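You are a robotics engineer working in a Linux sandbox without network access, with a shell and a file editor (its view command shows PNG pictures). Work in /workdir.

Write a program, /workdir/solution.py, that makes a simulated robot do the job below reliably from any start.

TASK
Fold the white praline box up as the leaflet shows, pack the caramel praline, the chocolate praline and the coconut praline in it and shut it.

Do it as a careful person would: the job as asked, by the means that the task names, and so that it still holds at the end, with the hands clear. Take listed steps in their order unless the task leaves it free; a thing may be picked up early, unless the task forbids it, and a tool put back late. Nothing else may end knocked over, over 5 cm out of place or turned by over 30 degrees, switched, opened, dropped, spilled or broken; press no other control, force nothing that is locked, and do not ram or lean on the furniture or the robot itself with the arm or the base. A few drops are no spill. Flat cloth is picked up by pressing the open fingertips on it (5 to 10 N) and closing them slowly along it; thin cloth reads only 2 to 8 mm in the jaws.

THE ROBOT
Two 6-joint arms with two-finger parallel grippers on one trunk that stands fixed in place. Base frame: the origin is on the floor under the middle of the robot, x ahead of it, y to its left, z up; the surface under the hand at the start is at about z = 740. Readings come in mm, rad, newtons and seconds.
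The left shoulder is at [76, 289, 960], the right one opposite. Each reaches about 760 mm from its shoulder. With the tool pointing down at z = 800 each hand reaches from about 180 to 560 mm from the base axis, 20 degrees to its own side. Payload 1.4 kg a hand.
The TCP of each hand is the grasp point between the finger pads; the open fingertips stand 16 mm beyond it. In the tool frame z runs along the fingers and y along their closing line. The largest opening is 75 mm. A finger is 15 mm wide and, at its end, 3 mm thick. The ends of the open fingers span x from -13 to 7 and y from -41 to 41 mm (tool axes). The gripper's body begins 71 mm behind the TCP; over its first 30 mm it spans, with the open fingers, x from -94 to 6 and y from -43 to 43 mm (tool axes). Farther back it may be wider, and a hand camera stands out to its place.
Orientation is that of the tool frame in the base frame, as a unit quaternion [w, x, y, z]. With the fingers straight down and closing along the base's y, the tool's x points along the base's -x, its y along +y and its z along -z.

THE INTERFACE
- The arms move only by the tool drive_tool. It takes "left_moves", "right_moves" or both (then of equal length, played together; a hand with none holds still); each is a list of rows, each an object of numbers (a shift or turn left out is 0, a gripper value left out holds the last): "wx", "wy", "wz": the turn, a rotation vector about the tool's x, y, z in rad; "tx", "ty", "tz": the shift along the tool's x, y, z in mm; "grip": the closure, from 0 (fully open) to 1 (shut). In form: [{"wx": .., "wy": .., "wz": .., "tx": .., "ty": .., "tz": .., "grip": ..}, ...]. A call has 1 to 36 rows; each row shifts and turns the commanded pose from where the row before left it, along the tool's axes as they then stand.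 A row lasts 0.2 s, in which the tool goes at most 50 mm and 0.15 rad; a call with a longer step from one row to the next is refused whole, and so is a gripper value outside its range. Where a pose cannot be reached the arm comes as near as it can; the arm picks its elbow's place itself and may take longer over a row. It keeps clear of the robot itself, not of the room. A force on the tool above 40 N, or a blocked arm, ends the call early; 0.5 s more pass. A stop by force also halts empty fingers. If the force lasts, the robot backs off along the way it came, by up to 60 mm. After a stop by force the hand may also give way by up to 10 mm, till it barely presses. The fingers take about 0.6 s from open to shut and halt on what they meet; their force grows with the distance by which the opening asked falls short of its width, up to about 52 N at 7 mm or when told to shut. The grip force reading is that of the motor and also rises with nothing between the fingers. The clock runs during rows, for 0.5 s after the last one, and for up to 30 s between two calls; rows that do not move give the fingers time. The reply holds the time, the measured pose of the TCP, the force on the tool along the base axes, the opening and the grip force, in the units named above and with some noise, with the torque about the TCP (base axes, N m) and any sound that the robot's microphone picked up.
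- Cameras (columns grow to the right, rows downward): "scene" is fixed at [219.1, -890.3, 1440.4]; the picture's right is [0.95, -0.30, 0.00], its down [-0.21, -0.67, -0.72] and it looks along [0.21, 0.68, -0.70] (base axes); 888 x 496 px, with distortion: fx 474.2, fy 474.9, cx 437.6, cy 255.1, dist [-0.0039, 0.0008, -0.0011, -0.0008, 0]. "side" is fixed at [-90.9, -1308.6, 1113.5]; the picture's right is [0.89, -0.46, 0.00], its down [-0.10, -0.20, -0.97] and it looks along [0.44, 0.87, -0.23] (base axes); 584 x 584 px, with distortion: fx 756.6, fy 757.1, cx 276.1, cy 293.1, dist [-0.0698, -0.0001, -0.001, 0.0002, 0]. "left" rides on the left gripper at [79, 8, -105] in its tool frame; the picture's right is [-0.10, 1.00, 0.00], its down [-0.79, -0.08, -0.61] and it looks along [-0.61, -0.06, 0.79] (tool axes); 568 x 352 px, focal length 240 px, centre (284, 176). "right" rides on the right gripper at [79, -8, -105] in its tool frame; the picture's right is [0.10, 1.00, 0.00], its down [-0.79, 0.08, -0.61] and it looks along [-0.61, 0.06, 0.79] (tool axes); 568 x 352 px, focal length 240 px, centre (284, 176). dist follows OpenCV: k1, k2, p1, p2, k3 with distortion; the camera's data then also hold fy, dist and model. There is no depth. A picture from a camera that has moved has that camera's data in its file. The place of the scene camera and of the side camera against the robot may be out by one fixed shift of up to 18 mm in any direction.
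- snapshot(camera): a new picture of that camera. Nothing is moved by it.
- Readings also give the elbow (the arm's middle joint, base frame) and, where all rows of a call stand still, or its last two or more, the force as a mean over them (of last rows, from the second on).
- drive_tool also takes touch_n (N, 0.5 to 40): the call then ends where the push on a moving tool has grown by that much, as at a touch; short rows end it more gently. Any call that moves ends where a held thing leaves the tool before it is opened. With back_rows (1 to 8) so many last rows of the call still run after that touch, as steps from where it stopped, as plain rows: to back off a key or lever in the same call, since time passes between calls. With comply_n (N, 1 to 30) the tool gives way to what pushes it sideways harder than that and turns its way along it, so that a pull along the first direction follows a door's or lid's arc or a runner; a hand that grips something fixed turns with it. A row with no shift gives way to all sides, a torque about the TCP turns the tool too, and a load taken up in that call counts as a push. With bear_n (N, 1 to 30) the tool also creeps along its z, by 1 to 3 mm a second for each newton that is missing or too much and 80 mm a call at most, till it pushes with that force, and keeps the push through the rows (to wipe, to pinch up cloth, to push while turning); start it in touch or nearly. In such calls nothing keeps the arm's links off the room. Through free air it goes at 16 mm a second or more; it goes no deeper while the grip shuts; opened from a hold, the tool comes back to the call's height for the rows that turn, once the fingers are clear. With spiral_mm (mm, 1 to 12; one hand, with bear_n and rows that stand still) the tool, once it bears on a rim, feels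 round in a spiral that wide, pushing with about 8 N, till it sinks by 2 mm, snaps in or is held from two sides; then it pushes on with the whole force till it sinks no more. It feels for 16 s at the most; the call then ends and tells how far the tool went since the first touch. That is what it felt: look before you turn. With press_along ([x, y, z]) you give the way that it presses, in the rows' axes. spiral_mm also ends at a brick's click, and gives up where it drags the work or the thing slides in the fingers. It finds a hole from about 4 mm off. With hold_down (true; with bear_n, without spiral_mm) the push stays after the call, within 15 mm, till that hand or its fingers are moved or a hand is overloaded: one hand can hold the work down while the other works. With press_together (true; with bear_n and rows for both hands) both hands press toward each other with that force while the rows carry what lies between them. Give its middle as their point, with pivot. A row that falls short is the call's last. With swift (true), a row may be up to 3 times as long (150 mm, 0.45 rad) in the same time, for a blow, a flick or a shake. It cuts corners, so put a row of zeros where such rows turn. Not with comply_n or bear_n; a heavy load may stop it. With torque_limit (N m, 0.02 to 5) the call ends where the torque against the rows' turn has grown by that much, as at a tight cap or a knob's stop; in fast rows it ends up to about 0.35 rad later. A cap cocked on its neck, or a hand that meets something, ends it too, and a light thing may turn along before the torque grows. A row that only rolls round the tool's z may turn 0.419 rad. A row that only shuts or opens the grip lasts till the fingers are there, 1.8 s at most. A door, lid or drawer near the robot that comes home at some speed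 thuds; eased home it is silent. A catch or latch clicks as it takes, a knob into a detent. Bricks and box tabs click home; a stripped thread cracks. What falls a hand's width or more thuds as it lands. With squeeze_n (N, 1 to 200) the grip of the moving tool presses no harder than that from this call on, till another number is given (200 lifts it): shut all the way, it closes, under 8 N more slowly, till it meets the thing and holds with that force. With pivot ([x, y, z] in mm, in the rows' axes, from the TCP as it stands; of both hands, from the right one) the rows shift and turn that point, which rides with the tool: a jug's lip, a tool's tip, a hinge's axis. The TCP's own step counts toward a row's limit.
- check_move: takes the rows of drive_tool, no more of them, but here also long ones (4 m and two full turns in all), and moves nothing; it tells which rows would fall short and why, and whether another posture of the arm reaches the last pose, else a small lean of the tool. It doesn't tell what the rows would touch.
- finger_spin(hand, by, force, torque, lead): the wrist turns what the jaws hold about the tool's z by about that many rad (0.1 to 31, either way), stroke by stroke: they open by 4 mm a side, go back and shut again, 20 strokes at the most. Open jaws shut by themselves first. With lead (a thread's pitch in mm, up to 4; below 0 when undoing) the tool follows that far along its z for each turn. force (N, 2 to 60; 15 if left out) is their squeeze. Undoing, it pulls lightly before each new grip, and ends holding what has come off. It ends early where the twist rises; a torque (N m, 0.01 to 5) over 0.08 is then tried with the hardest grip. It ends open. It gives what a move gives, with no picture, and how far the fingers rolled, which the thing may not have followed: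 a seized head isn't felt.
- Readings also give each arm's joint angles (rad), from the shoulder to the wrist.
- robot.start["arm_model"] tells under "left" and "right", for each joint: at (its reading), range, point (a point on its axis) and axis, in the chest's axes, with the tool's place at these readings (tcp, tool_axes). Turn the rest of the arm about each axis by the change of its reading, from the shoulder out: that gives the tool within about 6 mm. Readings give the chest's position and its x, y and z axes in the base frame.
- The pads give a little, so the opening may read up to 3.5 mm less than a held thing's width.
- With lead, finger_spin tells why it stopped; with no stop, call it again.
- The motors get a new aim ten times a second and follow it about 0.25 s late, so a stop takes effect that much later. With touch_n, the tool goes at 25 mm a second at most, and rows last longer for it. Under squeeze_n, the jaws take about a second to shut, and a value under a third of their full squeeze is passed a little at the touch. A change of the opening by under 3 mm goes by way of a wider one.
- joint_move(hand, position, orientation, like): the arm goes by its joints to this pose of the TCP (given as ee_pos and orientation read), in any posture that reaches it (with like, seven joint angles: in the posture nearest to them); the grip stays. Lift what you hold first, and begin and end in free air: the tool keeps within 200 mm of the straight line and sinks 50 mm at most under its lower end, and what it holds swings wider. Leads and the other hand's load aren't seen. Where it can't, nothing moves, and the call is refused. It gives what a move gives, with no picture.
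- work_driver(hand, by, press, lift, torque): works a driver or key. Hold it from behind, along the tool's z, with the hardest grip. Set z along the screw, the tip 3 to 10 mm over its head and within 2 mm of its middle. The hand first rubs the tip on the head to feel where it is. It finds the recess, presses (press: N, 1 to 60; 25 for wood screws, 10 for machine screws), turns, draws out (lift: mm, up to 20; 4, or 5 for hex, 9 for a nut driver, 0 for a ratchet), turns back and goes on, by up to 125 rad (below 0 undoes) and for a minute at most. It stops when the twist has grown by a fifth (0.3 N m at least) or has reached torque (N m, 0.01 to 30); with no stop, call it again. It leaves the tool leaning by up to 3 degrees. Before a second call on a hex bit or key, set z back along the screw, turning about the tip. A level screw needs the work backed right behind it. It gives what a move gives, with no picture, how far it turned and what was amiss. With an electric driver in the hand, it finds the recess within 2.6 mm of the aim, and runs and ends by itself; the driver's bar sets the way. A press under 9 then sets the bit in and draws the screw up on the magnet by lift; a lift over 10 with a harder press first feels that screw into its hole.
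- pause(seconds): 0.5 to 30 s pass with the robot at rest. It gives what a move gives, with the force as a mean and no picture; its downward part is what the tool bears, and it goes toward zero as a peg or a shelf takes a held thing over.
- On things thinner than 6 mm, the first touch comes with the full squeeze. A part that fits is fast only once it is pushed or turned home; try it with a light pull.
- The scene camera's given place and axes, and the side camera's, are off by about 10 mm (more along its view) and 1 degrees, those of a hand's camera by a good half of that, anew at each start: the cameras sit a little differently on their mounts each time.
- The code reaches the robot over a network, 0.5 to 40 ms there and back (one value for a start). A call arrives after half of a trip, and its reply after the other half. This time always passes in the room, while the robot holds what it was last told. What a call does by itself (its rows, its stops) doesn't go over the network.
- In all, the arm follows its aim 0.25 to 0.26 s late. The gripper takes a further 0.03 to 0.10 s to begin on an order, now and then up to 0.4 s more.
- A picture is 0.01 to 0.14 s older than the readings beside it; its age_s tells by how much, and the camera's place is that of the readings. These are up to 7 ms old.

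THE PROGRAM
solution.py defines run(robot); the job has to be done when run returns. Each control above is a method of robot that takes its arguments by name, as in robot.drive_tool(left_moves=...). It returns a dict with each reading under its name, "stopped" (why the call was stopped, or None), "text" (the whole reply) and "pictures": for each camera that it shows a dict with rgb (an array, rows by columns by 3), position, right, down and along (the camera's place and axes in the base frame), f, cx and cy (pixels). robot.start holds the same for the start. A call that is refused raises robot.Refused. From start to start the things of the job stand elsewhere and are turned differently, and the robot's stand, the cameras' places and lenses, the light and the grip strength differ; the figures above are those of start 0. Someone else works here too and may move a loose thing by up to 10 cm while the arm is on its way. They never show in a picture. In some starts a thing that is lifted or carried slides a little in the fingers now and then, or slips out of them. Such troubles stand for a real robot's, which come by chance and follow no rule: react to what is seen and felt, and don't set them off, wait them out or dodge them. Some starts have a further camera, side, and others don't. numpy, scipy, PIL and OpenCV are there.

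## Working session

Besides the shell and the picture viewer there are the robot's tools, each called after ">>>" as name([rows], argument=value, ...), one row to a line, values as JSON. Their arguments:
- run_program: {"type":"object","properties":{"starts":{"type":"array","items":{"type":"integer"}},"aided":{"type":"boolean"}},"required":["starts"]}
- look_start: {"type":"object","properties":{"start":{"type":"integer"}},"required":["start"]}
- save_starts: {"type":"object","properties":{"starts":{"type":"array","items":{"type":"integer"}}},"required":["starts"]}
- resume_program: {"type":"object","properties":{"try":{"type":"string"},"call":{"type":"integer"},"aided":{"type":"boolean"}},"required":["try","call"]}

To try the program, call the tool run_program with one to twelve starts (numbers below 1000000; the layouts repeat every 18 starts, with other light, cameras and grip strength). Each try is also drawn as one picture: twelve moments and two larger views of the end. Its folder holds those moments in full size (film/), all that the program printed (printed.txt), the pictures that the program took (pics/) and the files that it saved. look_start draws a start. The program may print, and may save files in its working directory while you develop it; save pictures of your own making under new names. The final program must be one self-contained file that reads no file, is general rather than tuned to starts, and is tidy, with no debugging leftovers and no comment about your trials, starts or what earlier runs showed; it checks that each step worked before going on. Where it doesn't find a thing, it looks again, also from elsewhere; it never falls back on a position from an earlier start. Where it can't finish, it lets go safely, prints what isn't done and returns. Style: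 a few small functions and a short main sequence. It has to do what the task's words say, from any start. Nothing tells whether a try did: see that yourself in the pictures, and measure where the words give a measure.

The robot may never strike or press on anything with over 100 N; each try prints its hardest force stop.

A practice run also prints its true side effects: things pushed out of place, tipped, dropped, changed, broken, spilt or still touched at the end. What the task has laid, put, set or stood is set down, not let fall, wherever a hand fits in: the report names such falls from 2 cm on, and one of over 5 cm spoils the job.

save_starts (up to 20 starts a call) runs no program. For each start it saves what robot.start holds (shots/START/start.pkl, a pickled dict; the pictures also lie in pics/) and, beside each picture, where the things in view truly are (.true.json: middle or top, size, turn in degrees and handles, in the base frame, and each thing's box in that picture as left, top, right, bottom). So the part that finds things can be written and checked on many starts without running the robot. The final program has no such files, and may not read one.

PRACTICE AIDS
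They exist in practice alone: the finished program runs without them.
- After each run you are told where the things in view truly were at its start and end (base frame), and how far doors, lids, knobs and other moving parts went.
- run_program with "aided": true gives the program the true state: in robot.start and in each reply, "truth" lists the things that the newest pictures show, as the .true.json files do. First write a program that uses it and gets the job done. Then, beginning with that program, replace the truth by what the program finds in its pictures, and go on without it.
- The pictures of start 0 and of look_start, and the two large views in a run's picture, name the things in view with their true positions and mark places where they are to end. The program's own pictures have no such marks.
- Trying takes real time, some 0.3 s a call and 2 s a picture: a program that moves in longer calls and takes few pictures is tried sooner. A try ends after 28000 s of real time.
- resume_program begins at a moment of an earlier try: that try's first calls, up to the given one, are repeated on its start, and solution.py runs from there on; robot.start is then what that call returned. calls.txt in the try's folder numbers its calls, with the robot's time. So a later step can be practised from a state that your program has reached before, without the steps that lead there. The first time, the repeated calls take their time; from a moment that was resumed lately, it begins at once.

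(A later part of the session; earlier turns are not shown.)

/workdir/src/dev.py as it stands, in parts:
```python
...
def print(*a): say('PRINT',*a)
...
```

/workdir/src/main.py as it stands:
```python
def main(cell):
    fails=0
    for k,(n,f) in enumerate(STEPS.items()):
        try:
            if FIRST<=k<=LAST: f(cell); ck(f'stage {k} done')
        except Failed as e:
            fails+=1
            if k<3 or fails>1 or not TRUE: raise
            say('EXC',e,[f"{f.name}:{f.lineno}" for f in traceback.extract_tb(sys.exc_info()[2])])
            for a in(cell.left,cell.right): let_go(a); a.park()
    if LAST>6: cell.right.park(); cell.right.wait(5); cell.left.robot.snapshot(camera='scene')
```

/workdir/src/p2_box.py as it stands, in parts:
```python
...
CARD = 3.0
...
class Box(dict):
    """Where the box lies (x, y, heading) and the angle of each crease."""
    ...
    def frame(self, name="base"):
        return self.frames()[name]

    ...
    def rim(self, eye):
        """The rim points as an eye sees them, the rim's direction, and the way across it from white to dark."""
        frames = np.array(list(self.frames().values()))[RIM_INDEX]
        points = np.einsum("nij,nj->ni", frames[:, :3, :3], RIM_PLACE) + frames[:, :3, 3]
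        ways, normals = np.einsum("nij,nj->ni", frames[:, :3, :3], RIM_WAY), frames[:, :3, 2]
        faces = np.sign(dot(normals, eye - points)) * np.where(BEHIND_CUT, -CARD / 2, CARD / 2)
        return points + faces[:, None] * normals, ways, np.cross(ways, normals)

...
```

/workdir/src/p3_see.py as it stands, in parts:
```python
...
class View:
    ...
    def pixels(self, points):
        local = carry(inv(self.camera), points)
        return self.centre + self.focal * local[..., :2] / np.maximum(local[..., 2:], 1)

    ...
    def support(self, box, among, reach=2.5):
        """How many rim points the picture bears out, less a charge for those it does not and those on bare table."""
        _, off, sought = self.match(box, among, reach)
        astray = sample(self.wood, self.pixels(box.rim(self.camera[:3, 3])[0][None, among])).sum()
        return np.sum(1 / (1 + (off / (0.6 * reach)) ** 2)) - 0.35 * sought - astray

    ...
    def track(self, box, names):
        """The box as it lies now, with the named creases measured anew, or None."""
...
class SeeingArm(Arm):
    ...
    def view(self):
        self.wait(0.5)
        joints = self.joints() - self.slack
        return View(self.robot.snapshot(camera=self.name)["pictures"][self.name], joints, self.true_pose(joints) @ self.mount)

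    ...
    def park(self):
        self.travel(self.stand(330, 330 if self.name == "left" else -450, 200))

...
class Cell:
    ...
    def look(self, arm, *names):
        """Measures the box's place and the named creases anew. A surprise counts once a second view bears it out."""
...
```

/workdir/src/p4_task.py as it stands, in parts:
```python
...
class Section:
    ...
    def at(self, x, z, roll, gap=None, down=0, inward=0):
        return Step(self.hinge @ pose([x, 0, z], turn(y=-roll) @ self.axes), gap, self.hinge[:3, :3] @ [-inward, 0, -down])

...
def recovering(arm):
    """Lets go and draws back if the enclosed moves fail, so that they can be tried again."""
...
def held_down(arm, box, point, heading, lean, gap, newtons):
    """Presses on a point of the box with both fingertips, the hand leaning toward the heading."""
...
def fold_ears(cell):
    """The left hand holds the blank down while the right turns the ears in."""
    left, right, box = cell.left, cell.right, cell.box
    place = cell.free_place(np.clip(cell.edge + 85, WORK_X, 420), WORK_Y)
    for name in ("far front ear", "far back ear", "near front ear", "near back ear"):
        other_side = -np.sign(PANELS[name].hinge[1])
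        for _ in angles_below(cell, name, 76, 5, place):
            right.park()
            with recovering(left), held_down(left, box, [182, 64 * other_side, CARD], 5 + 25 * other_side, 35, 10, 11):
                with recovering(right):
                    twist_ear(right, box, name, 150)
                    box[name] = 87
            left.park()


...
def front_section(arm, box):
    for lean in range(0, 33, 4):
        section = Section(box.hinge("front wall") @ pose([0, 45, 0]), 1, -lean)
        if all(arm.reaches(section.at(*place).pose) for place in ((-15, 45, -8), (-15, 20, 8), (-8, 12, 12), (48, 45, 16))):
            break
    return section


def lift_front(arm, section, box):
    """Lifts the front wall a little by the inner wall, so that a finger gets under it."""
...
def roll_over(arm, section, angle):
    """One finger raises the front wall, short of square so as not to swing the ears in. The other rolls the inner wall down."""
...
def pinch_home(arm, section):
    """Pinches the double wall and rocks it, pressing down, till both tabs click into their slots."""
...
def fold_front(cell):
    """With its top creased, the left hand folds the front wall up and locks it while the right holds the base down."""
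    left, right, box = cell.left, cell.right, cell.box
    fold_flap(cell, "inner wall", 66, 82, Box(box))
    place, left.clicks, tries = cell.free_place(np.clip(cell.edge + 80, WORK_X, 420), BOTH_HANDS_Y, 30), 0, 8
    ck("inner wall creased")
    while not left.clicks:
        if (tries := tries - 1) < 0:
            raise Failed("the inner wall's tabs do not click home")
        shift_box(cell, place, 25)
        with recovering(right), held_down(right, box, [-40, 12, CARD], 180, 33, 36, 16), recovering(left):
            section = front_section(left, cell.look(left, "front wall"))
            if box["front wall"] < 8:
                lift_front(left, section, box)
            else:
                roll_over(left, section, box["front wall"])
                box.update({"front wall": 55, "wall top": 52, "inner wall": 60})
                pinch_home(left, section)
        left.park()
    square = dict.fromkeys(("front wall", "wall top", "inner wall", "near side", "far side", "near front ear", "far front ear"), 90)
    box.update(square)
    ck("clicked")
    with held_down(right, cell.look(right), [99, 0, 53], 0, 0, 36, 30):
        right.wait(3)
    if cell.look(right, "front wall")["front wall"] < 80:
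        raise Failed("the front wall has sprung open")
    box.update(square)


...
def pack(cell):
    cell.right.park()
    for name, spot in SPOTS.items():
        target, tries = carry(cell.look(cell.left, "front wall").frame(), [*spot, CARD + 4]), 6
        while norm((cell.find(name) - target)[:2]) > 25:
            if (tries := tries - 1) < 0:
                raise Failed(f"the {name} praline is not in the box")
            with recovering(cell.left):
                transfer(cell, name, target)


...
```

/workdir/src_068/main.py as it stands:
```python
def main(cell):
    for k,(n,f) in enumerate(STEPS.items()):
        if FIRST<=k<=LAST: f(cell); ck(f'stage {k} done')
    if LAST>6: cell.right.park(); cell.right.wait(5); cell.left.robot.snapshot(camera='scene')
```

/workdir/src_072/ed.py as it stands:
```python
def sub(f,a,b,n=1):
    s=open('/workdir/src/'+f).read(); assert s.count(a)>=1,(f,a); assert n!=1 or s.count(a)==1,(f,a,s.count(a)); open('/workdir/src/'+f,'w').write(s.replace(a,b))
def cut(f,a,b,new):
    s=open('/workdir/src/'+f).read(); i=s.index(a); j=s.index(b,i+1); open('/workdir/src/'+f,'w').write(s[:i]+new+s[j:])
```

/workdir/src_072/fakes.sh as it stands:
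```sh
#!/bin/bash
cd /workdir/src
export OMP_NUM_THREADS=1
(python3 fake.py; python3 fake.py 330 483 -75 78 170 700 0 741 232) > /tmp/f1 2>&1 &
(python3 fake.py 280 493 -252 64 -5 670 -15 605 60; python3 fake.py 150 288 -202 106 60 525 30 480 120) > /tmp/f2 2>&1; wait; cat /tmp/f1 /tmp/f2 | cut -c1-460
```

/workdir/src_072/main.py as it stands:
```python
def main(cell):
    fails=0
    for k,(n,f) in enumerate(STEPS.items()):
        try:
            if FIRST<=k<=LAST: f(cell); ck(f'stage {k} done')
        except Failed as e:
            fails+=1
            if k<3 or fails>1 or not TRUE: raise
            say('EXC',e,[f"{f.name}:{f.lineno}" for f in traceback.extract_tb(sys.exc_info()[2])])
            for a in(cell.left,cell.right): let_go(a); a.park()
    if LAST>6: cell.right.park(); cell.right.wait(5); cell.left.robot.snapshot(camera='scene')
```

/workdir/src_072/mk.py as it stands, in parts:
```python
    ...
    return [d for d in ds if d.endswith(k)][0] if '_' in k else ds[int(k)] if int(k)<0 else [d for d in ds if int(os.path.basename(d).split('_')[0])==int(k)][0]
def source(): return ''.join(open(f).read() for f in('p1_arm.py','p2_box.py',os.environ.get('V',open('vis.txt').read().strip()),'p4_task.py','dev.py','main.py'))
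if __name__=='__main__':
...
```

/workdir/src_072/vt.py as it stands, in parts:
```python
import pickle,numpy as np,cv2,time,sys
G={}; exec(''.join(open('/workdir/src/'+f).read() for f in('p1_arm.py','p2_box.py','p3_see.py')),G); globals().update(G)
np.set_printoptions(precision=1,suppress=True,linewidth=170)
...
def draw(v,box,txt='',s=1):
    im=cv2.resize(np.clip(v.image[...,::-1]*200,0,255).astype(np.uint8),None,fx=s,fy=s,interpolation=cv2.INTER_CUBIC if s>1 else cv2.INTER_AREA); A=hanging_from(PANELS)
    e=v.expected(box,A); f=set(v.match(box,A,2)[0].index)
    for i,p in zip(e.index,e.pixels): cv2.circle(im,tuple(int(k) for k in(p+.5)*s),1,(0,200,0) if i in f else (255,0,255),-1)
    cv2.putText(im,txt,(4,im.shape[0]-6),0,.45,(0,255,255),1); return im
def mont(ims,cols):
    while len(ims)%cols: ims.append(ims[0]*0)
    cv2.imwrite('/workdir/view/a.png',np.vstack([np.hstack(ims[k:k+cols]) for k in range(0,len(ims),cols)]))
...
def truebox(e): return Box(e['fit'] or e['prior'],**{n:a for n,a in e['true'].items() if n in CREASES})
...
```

```bash
cd /workdir/src; export OMP_NUM_THREADS=1; cat > e1.py <<'E'
from ed import *
A,B,S,T='p1_arm.py','p2_box.py','p3_see.py','p4_task.py'
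sub(S,"self.pixels(box.rim(self.camera[:3, 3])[0][None, among])).sum()","self.pixels(box.rim(self.camera[:3, 3])[0][None]))[0, among].sum()")
sub(T,"""                    box[name] = 87
""","""                    box[name] = 87
                right.park()
""")
cut(T,"        with recovering(right), held_down(right, box, [-40","    square = ",'''        with recovering(right), held_down(right, box, [-45, 12, CARD], 180, 33, 36, 16):
            section = front_section(left, cell.look(left, "front wall"))
            with recovering(left):
                if box["front wall"] < 10:
                    lift_front(left, section, box)
                else:
                    roll_over(left, section, box["front wall"])
                    box.update({"front wall": 55, "wall top": 52, "inner wall": 60})
                    pinch_home(left, section)
            left.park()
''')
E
python3 e1.py; python3 syn.py 1 16 17 18 11; cat > t1.py <<'E'
from vt import *
ims=[]
for k,n in (('072_start0',686),('072_start4',222)):
    e=at(k,n); v=view(e); b=v.track(Box(e['prior']),e['names']); T=truebox(e); print(e['prior'][e['names'][0]],e['fit'] and e['fit'][e['names'][0]])
    ims+=[draw(v,b or Box(e['prior']),'')[:200],draw(v,T,'')[:200]]
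mont(ims,2)
E
python3 t1.py
```

```text
{}  []:[][1 1 0]v1 1s  []:[][-1  0  1]v1 1s
{}  []:[][2 0 0]v1 1s  []:[][-1 -2  0]v1 1s
{}  []:[][2 4 0]v1 1s  []:[][ 1 -1  0]v1 1s
{'NW': 78}  30:[30][-1  0  0]v2 3s  78:[78][-2  0  0]v1 1s  86:[86][1 0 0]v1 1s  97:[97][1 2 0]v2 2s
95 77.33498201529697
0.0 None
```

View /workdir/view/a.png

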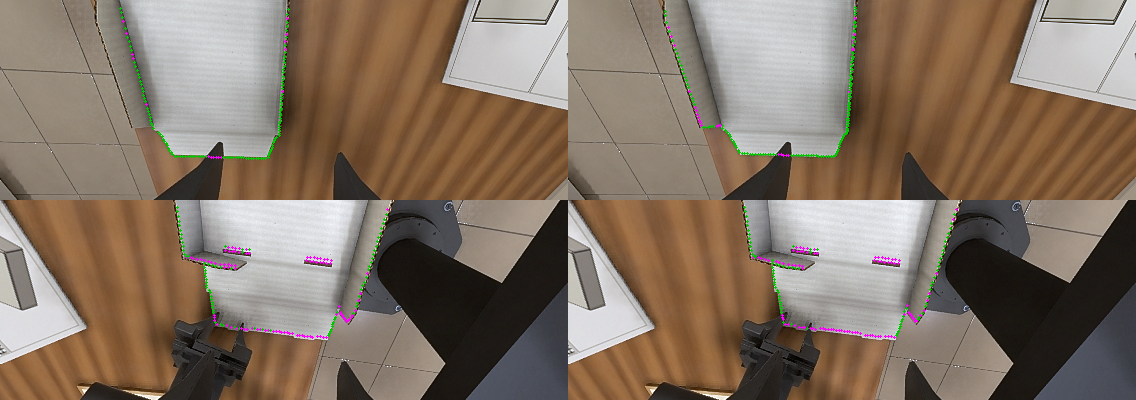

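```bash
cd /workdir/src; cat > e1.py <<'E'
from ed import *
A,B,S,T='p1_arm.py','p2_box.py','p3_see.py','p4_task.py'
sub(B,"109 if","102 if")
sub(T,'cell.look(cell.left, "front wall").frame()','cell.look(cell.left).frame()')
sub('main.py','k<3 or','k<4 or')
sub(T,"BOTH_HANDS_Y, 30), 0, 8","BOTH_HANDS_Y, 30), 0, 5")
E
python3 e1.py; ./mk.py; ./fakes.sh
```

```text
BEND 11 48;BEND 12 48;BEND 10 48;BEND 18 45;BEND 11 7;== ck 632 end t=1016 cpu 10;clearance [(18, ['twist_ear', 'move'], [-94.0, 55.0, -120.0], [100.0, 22.0, -105.0], [[312.0, -6.0, 718.0], [463.0, -78.0, 773.0]]), (52, ['roll_over', 'move'], [6.0, -55.0, -90.0], [-94.0, 33.0, -90.0], [[357.0, -39.0, 764.0], [364.0, -183.0, 715.0]]), (48, ['tuck_in', 'move'], [0.0, -25.0, 0.0], [0.0, 25.0, 0.0], [[403.0, -47.0, 836.0], [402.0, -137.0, 833.0]])]
BEND 11 48;BEND 10 39;BEND 10 48;BEND 17 39;BEND 10 7;== ck 701 end t=1110 cpu 22;clearance [(19, ['twist_ear', 'move'], [-94.0, 55.0, -120.0], [100.0, 22.0, -105.0], [[331.0, -6.0, 717.0], [482.0, -78.0, 773.0]]), (52, ['roll_over', 'move'], [6.0, -55.0, -90.0], [-94.0, 33.0, -90.0], [[367.0, -39.0, 764.0], [374.0, -182.0, 714.0]]), (48, ['tuck_in', 'move'], [0.0, -25.0, 0.0], [0.0, 25.0, 0.0], [[413.0, -47.0, 836.0], [412.0, -137.0, 833.0]])]
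BEND 11 48;BEND 12 48;BEND 10 48;BEND 17 45;BEND 10 7;== ck 647 end t=1029 cpu 13;clearance [(15, ['twist_ear', 'move'], [-94.0, 55.0, -120.0], [100.0, 22.0, -105.0], [[326.0, -48.0, 713.0], [464.0, -122.0, 772.0]]), (50, ['roll_over', 'move'], [-14.0, -55.0, -90.0], [100.0, -22.0, -105.0], [[371.0, -107.0, 762.0], [372.0, -257.0, 704.0]]), (50, ['tuck_in', 'move'], [0.0, -25.0, 0.0], [0.0, 25.0, 0.0], [[418.0, -57.0, 837.0], [402.0, -147.0, 833.0]])]
BEND 10 48;BEND 19 48;BEND 10 48;BEND 17 48;BEND 12 7;== ck 662 end t=1049 cpu 9;clearance [(16, ['twist_ear', 'move'], [-94.0, -55.0, -90.0], [-45.0, 40.0, -45.0], [[404.0, -14.0, 711.0], [340.0, -83.0, 776.0]]), (52, ['roll_over', 'move'], [6.0, -55.0, -90.0], [-94.0, 55.0, -90.0], [[298.0, -37.0, 762.0], [335.0, -184.0, 719.0]]), (53, ['tuck_in', 'move'], [-45.0, -40.0, -45.0], [0.0, 25.0, 0.0], [[363.0, -47.0, 836.0], [399.0, -140.0, 861.0]])]
```

```bash
cd /workdir/src; ls -la; wc -l p*.py dev.py main.py; ls -la /workdir/solution.py
```

```text
total 188
drwxr-xr-x  2 agent agent  4096 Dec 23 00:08 .
drwxr-xr-x 12 agent agent  4096 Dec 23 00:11 ..
-rw-r--r--  1 agent agent  6696 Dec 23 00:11 dev.py
-rw-r--r--  1 agent agent   274 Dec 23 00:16 e1.py
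-rw-r--r--  1 agent agent   324 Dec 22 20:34 ed.py
-rw-r--r--  1 agent agent  1117 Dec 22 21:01 ev.py
-rw-r--r--  1 agent agent  4955 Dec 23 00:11 fake.py
-rwxr-xr-x  1 agent agent   298 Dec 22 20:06 fakes.sh
-rw-r--r--  1 agent agent   504 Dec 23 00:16 main.py
-rw-r--r--  1 agent agent   504 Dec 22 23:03 main_seq.py
-rwxr-xr-x  1 agent agent   807 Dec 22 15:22 mk.py
-rwxr-xr-x  1 agent agent  1226 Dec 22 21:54 o.py
-rwxr-xr-x  1 agent agent   283 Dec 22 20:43 o.sh
-rwxr-xr-x  1 agent agent   326 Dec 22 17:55 out.sh
-rw-r--r--  1 agent agent 13755 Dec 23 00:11 p1_arm.py
-rw-r--r--  1 agent agent  5956 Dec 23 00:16 p2_box.py
-rw-r--r--  1 agent agent 22089 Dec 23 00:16 p3_see.py
-rw-r--r--  1 agent agent  1057 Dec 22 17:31 p3_truth.py
-rw-r--r--  1 agent agent 25144 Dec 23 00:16 p4_task.py
-rwxr-xr-x  1 agent agent  1414 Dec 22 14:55 pics.py
-rw-r--r--  1 agent agent  1137 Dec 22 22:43 pr.py
-rw-r--r--  1 agent agent   810 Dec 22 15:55 scratch.py
-rwxr-xr-x  1 agent agent   262 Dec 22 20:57 seg.sh
-rw-r--r--  1 agent agent  4496 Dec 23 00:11 syn.py
-rw-r--r--  1 agent agent   305 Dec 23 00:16 t1.py
-rw-r--r--  1 agent agent   134 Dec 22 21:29 t2.py
-rw-r--r--  1 agent agent   852 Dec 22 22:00 t3.py
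-rw-r--r--  1 agent agent    10 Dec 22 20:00 vis.txt
-rw-r--r--  1 agent agent  2906 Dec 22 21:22 vt.py
  296 p1_arm.py
  107 p2_box.py
  365 p3_see.py
   12 p3_truth.py
  510 p4_task.py
   23 pics.py
   16 pr.py
   87 dev.py
   11 main.py
 1427 total
-rw-r--r-- 1 agent agent 74161 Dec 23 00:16 /workdir/solution.py
```

>>> run_program(starts=[0,3,4,6], aided=true)

```text
start 0: the program ran to its end; ended at 704 s after 445 calls; force stops 0; side effects: none; picture: runs/073_start0/film.png
truly, at the start (base frame, mm): white praline box middle [493.0, -252.0, 741.0], turned 154.0 degrees; caramel praline middle [463.0, 53.0, 758.0], turned -160.0 degrees; white praline box inside top [493.0, -253.0, 743.0], turned 154.0 degrees; chocolate praline middle [436.0, 128.0, 758.0], turned -120.0 degrees; coconut praline middle [408.0, 203.0, 758.0], turned -80.0 degrees; praline board middle [436.0, 128.0, 745.0], turned 20.0 degrees; white praline box right front ear middle [440.0, -84.0, 741.0], turned to -0.0 degrees (shut 90.0, open 0.0); white praline box right side middle [384.0, -199.0, 741.0], turned to 0.0 degrees (shut 90.0, open 0.0); white praline box right back ear middle [329.0, -313.0, 741.0], turned to 0.0 degrees (shut 90.0, open 0.0); white praline box inner wall middle [573.0, -87.0, 741.0], turned to 0.0 degrees (shut 90.0, open 0.0); white praline box wall top middle [561.0, -112.0, 741.0], turned to -0.0 degrees (shut 90.0, open 0.0); white praline box front wall middle [549.0, -138.0, 741.0], turned to -0.0 degrees (shut 90.0, open 0.0); white praline box back wall middle [438.0, -366.0, 741.0], turned to -0.0 degrees (shut 90.0, open 0.0); white praline box right lid wing middle [283.0, -430.0, 741.0], turned to 0.0 degrees (shut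 90.0, open 0.0); white praline box lid middle [385.0, -475.0, 741.0], turned to 0.0 degrees (shut 90.0, open 0.0); white praline box left side middle [603.0, -305.0, 741.0], turned to 0.0 degrees (shut 90.0, open 0.0)
truly, at the end (base frame, mm): white praline box middle [379.0, -182.0, 741.0], turned 177.0 degrees; caramel praline middle [463.0, 53.0, 758.0], turned -160.0 degrees; white praline box inside top [378.0, -184.0, 743.0], turned 177.0 degrees; chocolate praline middle [436.0, 128.0, 758.0], turned -120.0 degrees; coconut praline middle [408.0, 203.0, 758.0], turned -80.0 degrees; white praline box right back ear middle [300.0, -277.0, 771.0], turned to 87.3 degrees (shut 90.0, open 0.0); white praline box left back ear middle [447.0, -286.0, 771.0], turned to 86.4 degrees (shut 90.0, open 0.0); white praline box back wall middle [371.0, -309.0, 742.0], turned to 0.1 degrees (shut 90.0, open 0.0); white praline box right side middle [278.0, -177.0, 766.0], turned to 79.6 degrees (shut 90.0, open 0.0); white praline box left side middle [480.0, -188.0, 766.0], turned to 79.0 degrees (shut 90.0, open 0.0); white praline box inner wall middle [385.0, -62.0, 805.0], turned to 77.7 degrees (shut 90.0, open 0.0); white praline box right front ear middle [312.0, -79.0, 771.0], turned to 87.0 degrees (shut 90.0, open 0.0); white praline box left front ear middle [457.0, -87.0, 772.0], turned to 87.6 degrees (shut 90.0, open 0.0); white praline box front wall middle [385.0, -65.0, 761.0], turned to 52.0 degrees (shut 90.0, open 0.0); white praline box wall top middle [386.0, -48.0, 784.0], turned to 1.5 degrees (shut 90.0, open 0.0); white praline box lid middle [365.0, -430.0, 742.0], turned to -0.1 degrees (shut 90.0, open 0.0)
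truly, parts that move: white praline box right front ear turns from 90 (shut) to 0 (open) degrees: -0 at the start, -5.1 to 148.8 on the way, 87 at the end; white praline box right side turns from 90 (shut) to 0 (open) degrees: 0 at the start, 0 to 138 on the way, 79.6 at the end; white praline box right back ear turns from 90 (shut) to 0 (open) degrees: 0 at the start, -5.2 to 149.7 on the way, 87.3 at the end; white praline box inner wall turns from 90 (shut) to 0 (open) degrees: 0 at the start, 0 to 134.2 on the way, 77.7 at the end; white praline box wall top turns from 90 (shut) to 0 (open) degrees: -0 at the start, -3.9 to 9.7 on the way, 1.5 at the end; white praline box front wall turns from 90 (shut) to 0 (open) degrees: -0 at the start, -0.8 to 91.2 on the way, 52 at the end; white praline box back wall turns from 90 (shut) to 0 (open) degrees: -0 at the start, -0.7 to 1 on the way, 0.1 at the end; white praline box right lid wing turns from 90 (shut) to 0 (open) degrees: 0 at the start, 0 to 0 on the way, 0 at the end

start 3: the program ran to its end; ended at 353 s after 265 calls; force stops 0; side effects: none; picture: runs/073_start3/film.png
truly, at the start (base frame, mm): white praline box middle [288.0, -202.0, 741.0], turned -164.0 degrees; caramel praline middle [338.0, 266.0, 758.0], turned 6.0 degrees; white praline box inside top [289.0, -203.0, 743.0], turned -164.0 degrees; chocolate praline middle [346.0, 187.0, 758.0], turned 46.0 degrees; coconut praline middle [355.0, 107.0, 758.0], turned 86.0 degrees; white praline box front wall middle [253.0, -80.0, 741.0], turned to -0.0 degrees (shut 90.0, open 0.0); white praline box left front ear middle [369.0, -45.0, 741.0], turned to -0.0 degrees (shut 90.0, open 0.0); white praline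 box wall top middle [245.0, -53.0, 741.0], turned to -0.0 degrees (shut 90.0, open 0.0); white praline box inner wall middle [237.0, -26.0, 741.0], turned to 0.0 degrees (shut 90.0, open 0.0); white praline box left side middle [405.0, -167.0, 741.0], turned to 0.0 degrees (shut 90.0, open 0.0); praline board middle [346.0, 187.0, 745.0], turned -174.0 degrees; white praline box right side middle [172.0, -236.0, 741.0], turned to 0.0 degrees (shut 90.0, open 0.0); white praline box back wall middle [324.0, -323.0, 741.0], turned to -0.0 degrees (shut 90.0, open 0.0); white praline box left back ear middle [440.0, -289.0, 741.0], turned to 0.0 degrees (shut 90.0, open 0.0); white praline box right back ear middle [207.0, -357.0, 741.0], turned to 0.0 degrees (shut 90.0, open 0.0); praline box leaflet middle [649.0, -212.0, 873.0], turned -77.0 degrees
truly, at the end (base frame, mm): white praline box middle [378.0, -196.0, 742.0], turned -179.0 degrees; caramel praline middle [338.0, 266.0, 758.0], turned 6.0 degrees; white praline box inside top [379.0, -197.0, 743.0], turned -179.0 degrees; chocolate praline middle [346.0, 187.0, 758.0], turned 46.0 degrees; coconut praline middle [355.0, 107.0, 758.0], turned 86.0 degrees; white praline box right front ear middle [261.0, -70.0, 757.0], turned to 0.2 degrees (shut 90.0, open 0.0); white praline box right side middle [262.0, -197.0, 757.0], turned to 37.9 degrees (shut 90.0, open 0.0); praline board middle [346.0, 187.0, 745.0], turned -174.0 degrees; white praline box front wall middle [377.0, -69.0, 742.0], turned to 0.3 degrees (shut 90.0, open 0.0); white praline box wall top middle [376.0, -40.0, 742.0], turned to 0.0 degrees (shut 90.0, open 0.0); white praline box inner wall middle [376.0, -12.0, 742.0], turned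 to 0.0 degrees (shut 90.0, open 0.0); red napkin middle [551.0, 310.0, 753.0], its own corners [[619.0, 294.0, 741.0], [626.0, 374.0, 751.0], [450.0, 289.0, 741.0], [558.0, 210.0, 742.0]], 35% lying open; white praline box right back ear middle [264.0, -323.0, 757.0], turned to 0.1 degrees (shut 90.0, open 0.0); white praline box left front ear middle [478.0, -67.0, 766.0], turned to -0.9 degrees (shut 90.0, open 0.0); white praline box left side middle [480.0, -194.0, 766.0], turned to 79.1 degrees (shut 90.0, open 0.0); white praline box back wall middle [380.0, -322.0, 742.0], turned to -0.0 degrees (shut 90.0, open 0.0)
truly, parts that move: white praline box front wall turns from 90 (shut) to 0 (open) degrees: -0 at the start, -0 to 0.3 on the way, 0.3 at the end; white praline box left front ear turns from 90 (shut) to 0 (open) degrees: -0 at the start, -5.4 to -0 on the way, -0.9 at the end; white praline box wall top turns from 90 (shut) to 0 (open) degrees: -0 at the start, -0 to -0 on the way, 0 at the end; white praline box inner wall turns from 90 (shut) to 0 (open) degrees: 0 at the start, 0 to 0 on the way, 0 at the end; white praline box left side turns from 90 (shut) to 0 (open) degrees: 0 at the start, 0 to 138.2 on the way, 79.1 at the end; white praline box right side turns from 90 (shut) to 0 (open) degrees: 0 at the start, 0 to 69.8 on the way, 37.9 at the end; white praline box back wall turns from 90 (shut) to 0 (open) degrees: -0 at the start, -0.6 to 0.1 on the way, -0 at the end; white praline box left back ear turns from 90 (shut) to 0 (open) degrees: 0 at the start, -5.6 to 0.2 on the way, -0.9 at the end

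start 4: the program ran to its end; ended at 676 s after 432 calls; force stops 0; side effects: none; picture: runs/073_start4/film.png
truly, at the start (base frame, mm): white praline box middle [483.0, -75.0, 741.0], turned 168.0 degrees; caramel praline middle [741.0, 232.0, 758.0], turned -86.0 degrees; white praline box inside top [483.0, -76.0, 743.0], turned 168.0 degrees; chocolate praline middle [662.0, 227.0, 758.0], turned -46.0 degrees; coconut praline middle [582.0, 222.0, 758.0], turned -6.0 degrees; white praline box right side middle [364.0, -49.0, 741.0], turned to 0.0 degrees (shut 90.0, open 0.0); white praline box right back ear middle [338.0, -172.0, 741.0], turned to 0.0 degrees (shut 90.0, open 0.0); white praline box right front ear middle [391.0, 76.0, 741.0], turned to -0.0 degrees (shut 90.0, open 0.0); white praline box inner wall middle [522.0, 104.0, 741.0], turned to 0.0 degrees (shut 90.0, open 0.0); white praline box wall top middle [516.0, 77.0, 741.0], turned to -0.0 degrees (shut 90.0, open 0.0); white praline box back wall middle [456.0, -198.0, 741.0], turned to -0.0 degrees (shut 90.0, open 0.0); white praline box front wall middle [510.0, 49.0, 741.0], turned to -0.0 degrees (shut 90.0, open 0.0); white praline box right lid wing middle [321.0, -297.0, 741.0], turned to 0.0 degrees (shut 90.0, open 0.0); white praline box lid middle [431.0, -317.0, 741.0], turned to -0.0 degrees (shut 90.0, open 0.0); praline board middle [662.0, 227.0, 745.0], turned 94.0 degrees; white praline box left side middle [602.0, -100.0, 741.0], turned to 0.0 degrees (shut 90.0, open 0.0)
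truly, at the end (base frame, mm): white praline box middle [405.0, -121.0, 741.0], turned -180.0 degrees; caramel praline middle [741.0, 232.0, 758.0], turned -86.0 degrees; white praline box inside top [405.0, -123.0, 743.0], turned -180.0 degrees; chocolate praline middle [662.0, 227.0, 758.0], turned -46.0 degrees; coconut praline middle [582.0, 222.0, 758.0], turned -6.0 degrees; white praline box right back ear middle [331.0, -221.0, 772.0], turned to 86.8 degrees (shut 90.0, open 0.0); white praline box left back ear middle [480.0, -220.0, 771.0], turned to 86.5 degrees (shut 90.0, open 0.0); white praline box back wall middle [406.0, -248.0, 742.0], turned to 0.2 degrees (shut 90.0, open 0.0); white praline box right side middle [303.0, -122.0, 766.0], turned to 77.2 degrees (shut 90.0, open 0.0); white praline box left side middle [506.0, -120.0, 766.0], turned to 79.4 degrees (shut 90.0, open 0.0); white praline box inner wall middle [404.0, -2.0, 805.0], turned to 78.2 degrees (shut 90.0, open 0.0); white praline box right front ear middle [331.0, -22.0, 772.0], turned to 87.7 degrees (shut 90.0, open 0.0); white praline box front wall middle [404.0, -4.0, 761.0], turned to 52.5 degrees (shut 90.0, open 0.0); white praline box left front ear middle [477.0, -19.0, 771.0], turned to 83.6 degrees (shut 90.0, open 0.0); white praline box wall top middle [404.0, 13.0, 784.0], turned to 1.5 degrees (shut 90.0, open 0.0); white praline box lid middle [407.0, -369.0, 742.0], turned to -0.3 degrees (shut 90.0, open 0.0)
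truly, parts that move: white praline box right side turns from 90 (shut) to 0 (open) degrees: 0 at the start, 0 to 134.2 on the way, 77.2 at the end; white praline box right back ear turns from 90 (shut) to 0 (open) degrees: 0 at the start, -0.1 to 149.9 on the way, 86.8 at the end; white praline box right front ear turns from 90 (shut) to 0 (open) degrees: -0 at the start, -0.7 to 150 on the way, 87.7 at the end; white praline box inner wall turns from 90 (shut) to 0 (open) degrees: 0 at the start, -0.1 to 135.2 on the way, 78.2 at the end; white praline box wall top turns from 90 (shut) to 0 (open) degrees: -0 at the start, -3.8 to 9.5 on the way, 1.5 at the end; white praline box back wall turns from 90 (shut) to 0 (open) degrees: -0 at the start, -0.4 to 0.4 on the way, 0.2 at the end; white praline box front wall turns from 90 (shut) to 0 (open) degrees: -0 at the start, -2.2 to 92.3 on the way, 52.5 at the end; white praline box right lid wing turns from 90 (shut) to 0 (open) degrees: 0 at the start, 0 to 0 on the way, 0 at the end

start 6: the program ran to its end; ended at 694 s after 468 calls; force stops 2, the hardest at 40 N; side effects: none; picture: runs/073_start6/film.png
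truly, at the start (base frame, mm): white praline box middle [424.0, -199.0, 741.0], turned 153.0 degrees; caramel praline middle [424.0, 173.0, 758.0], turned -51.0 degrees; white praline box inside top [423.0, -200.0, 743.0], turned 153.0 degrees; chocolate praline middle [362.0, 123.0, 758.0], turned -11.0 degrees; coconut praline middle [300.0, 72.0, 758.0], turned 29.0 degrees; praline board middle [362.0, 123.0, 745.0], turned 129.0 degrees; white praline box right side middle [316.0, -143.0, 741.0], turned to 0.0 degrees (shut 90.0, open 0.0); white praline box right back ear middle [258.0, -255.0, 741.0], turned to 0.0 degrees (shut 90.0, open 0.0); white praline box right front ear middle [375.0, -30.0, 741.0], turned to -0.0 degrees (shut 90.0, open 0.0); white praline box back wall middle [365.0, -311.0, 741.0], turned to -0.0 degrees (shut 90.0, open 0.0); white praline box front wall middle [482.0, -86.0, 741.0], turned to -0.0 degrees (shut 90.0, open 0.0); white praline box wall top middle [495.0, -61.0, 741.0], turned to -0.0 degrees (shut 90.0, open 0.0); white praline box right lid wing middle [209.0, -371.0, 741.0], turned to 0.0 degrees (shut 90.0, open 0.0); white praline box inner wall middle [508.0, -36.0, 741.0], turned to 0.0 degrees (shut 90.0, open 0.0); white praline box left side middle [532.0, -255.0, 741.0], turned to 0.0 degrees (shut 90.0, open 0.0); white praline box lid middle [310.0, -419.0, 741.0], turned to -0.0 degrees (shut 90.0, open 0.0)
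truly, at the end (base frame, mm): white praline box middle [378.0, -172.0, 741.0], turned 178.0 degrees; caramel praline middle [424.0, 173.0, 758.0], turned -51.0 degrees; white praline box inside top [378.0, -174.0, 743.0], turned 178.0 degrees; chocolate praline middle [362.0, 123.0, 758.0], turned -11.0 degrees; coconut praline middle [300.0, 72.0, 758.0], turned 29.0 degrees; white praline box right back ear middle [301.0, -269.0, 772.0], turned to 86.8 degrees (shut 90.0, open 0.0); white praline box left back ear middle [449.0, -276.0, 771.0], turned to 84.3 degrees (shut 90.0, open 0.0); white praline box back wall middle [374.0, -299.0, 742.0], turned to 0.1 degrees (shut 90.0, open 0.0); white praline box right side middle [277.0, -169.0, 766.0], turned to 78.2 degrees (shut 90.0, open 0.0); white praline box left side middle [480.0, -176.0, 766.0], turned to 78.8 degrees (shut 90.0, open 0.0); white praline box inner wall middle [383.0, -52.0, 805.0], turned to 77.7 degrees (shut 90.0, open 0.0); white praline box right front ear middle [309.0, -70.0, 772.0], turned to 87.3 degrees (shut 90.0, open 0.0); white praline box left front ear middle [455.0, -75.0, 772.0], turned to 87.1 degrees (shut 90.0, open 0.0); white praline box front wall middle [382.0, -55.0, 761.0], turned to 52.2 degrees (shut 90.0, open 0.0); white praline box wall top middle [383.0, -38.0, 784.0], turned to 1.5 degrees (shut 90.0, open 0.0); white praline box lid middle [370.0, -420.0, 742.0], turned to -0.1 degrees (shut 90.0, open 0.0)
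truly, parts that move: white praline box right side turns from 90 (shut) to 0 (open) degrees: 0 at the start, 0 to 136.8 on the way, 78.2 at the end; white praline box right back ear turns from 90 (shut) to 0 (open) degrees: 0 at the start, -3.5 to 149.7 on the way, 86.8 at the end; white praline box right front ear turns from 90 (shut) to 0 (open) degrees: -0 at the start, -3.4 to 149.4 on the way, 87.3 at the end; white praline box back wall turns from 90 (shut) to 0 (open) degrees: -0 at the start, -0.6 to 1.1 on the way, 0.1 at the end; white praline box front wall turns from 90 (shut) to 0 (open) degrees: -0 at the start, -1.4 to 94 on the way, 52.2 at the end; white praline box wall top turns from 90 (shut) to 0 (open) degrees: -0 at the start, -1.3 to 9.5 on the way, 1.5 at the end; white praline box right lid wing turns from 90 (shut) to 0 (open) degrees: 0 at the start, 0 to 0.1 on the way, 0.1 at the end; white praline box inner wall turns from 90 (shut) to 0 (open) degrees: 0 at the start, 0 to 134.2 on the way, 77.7 at the end
```

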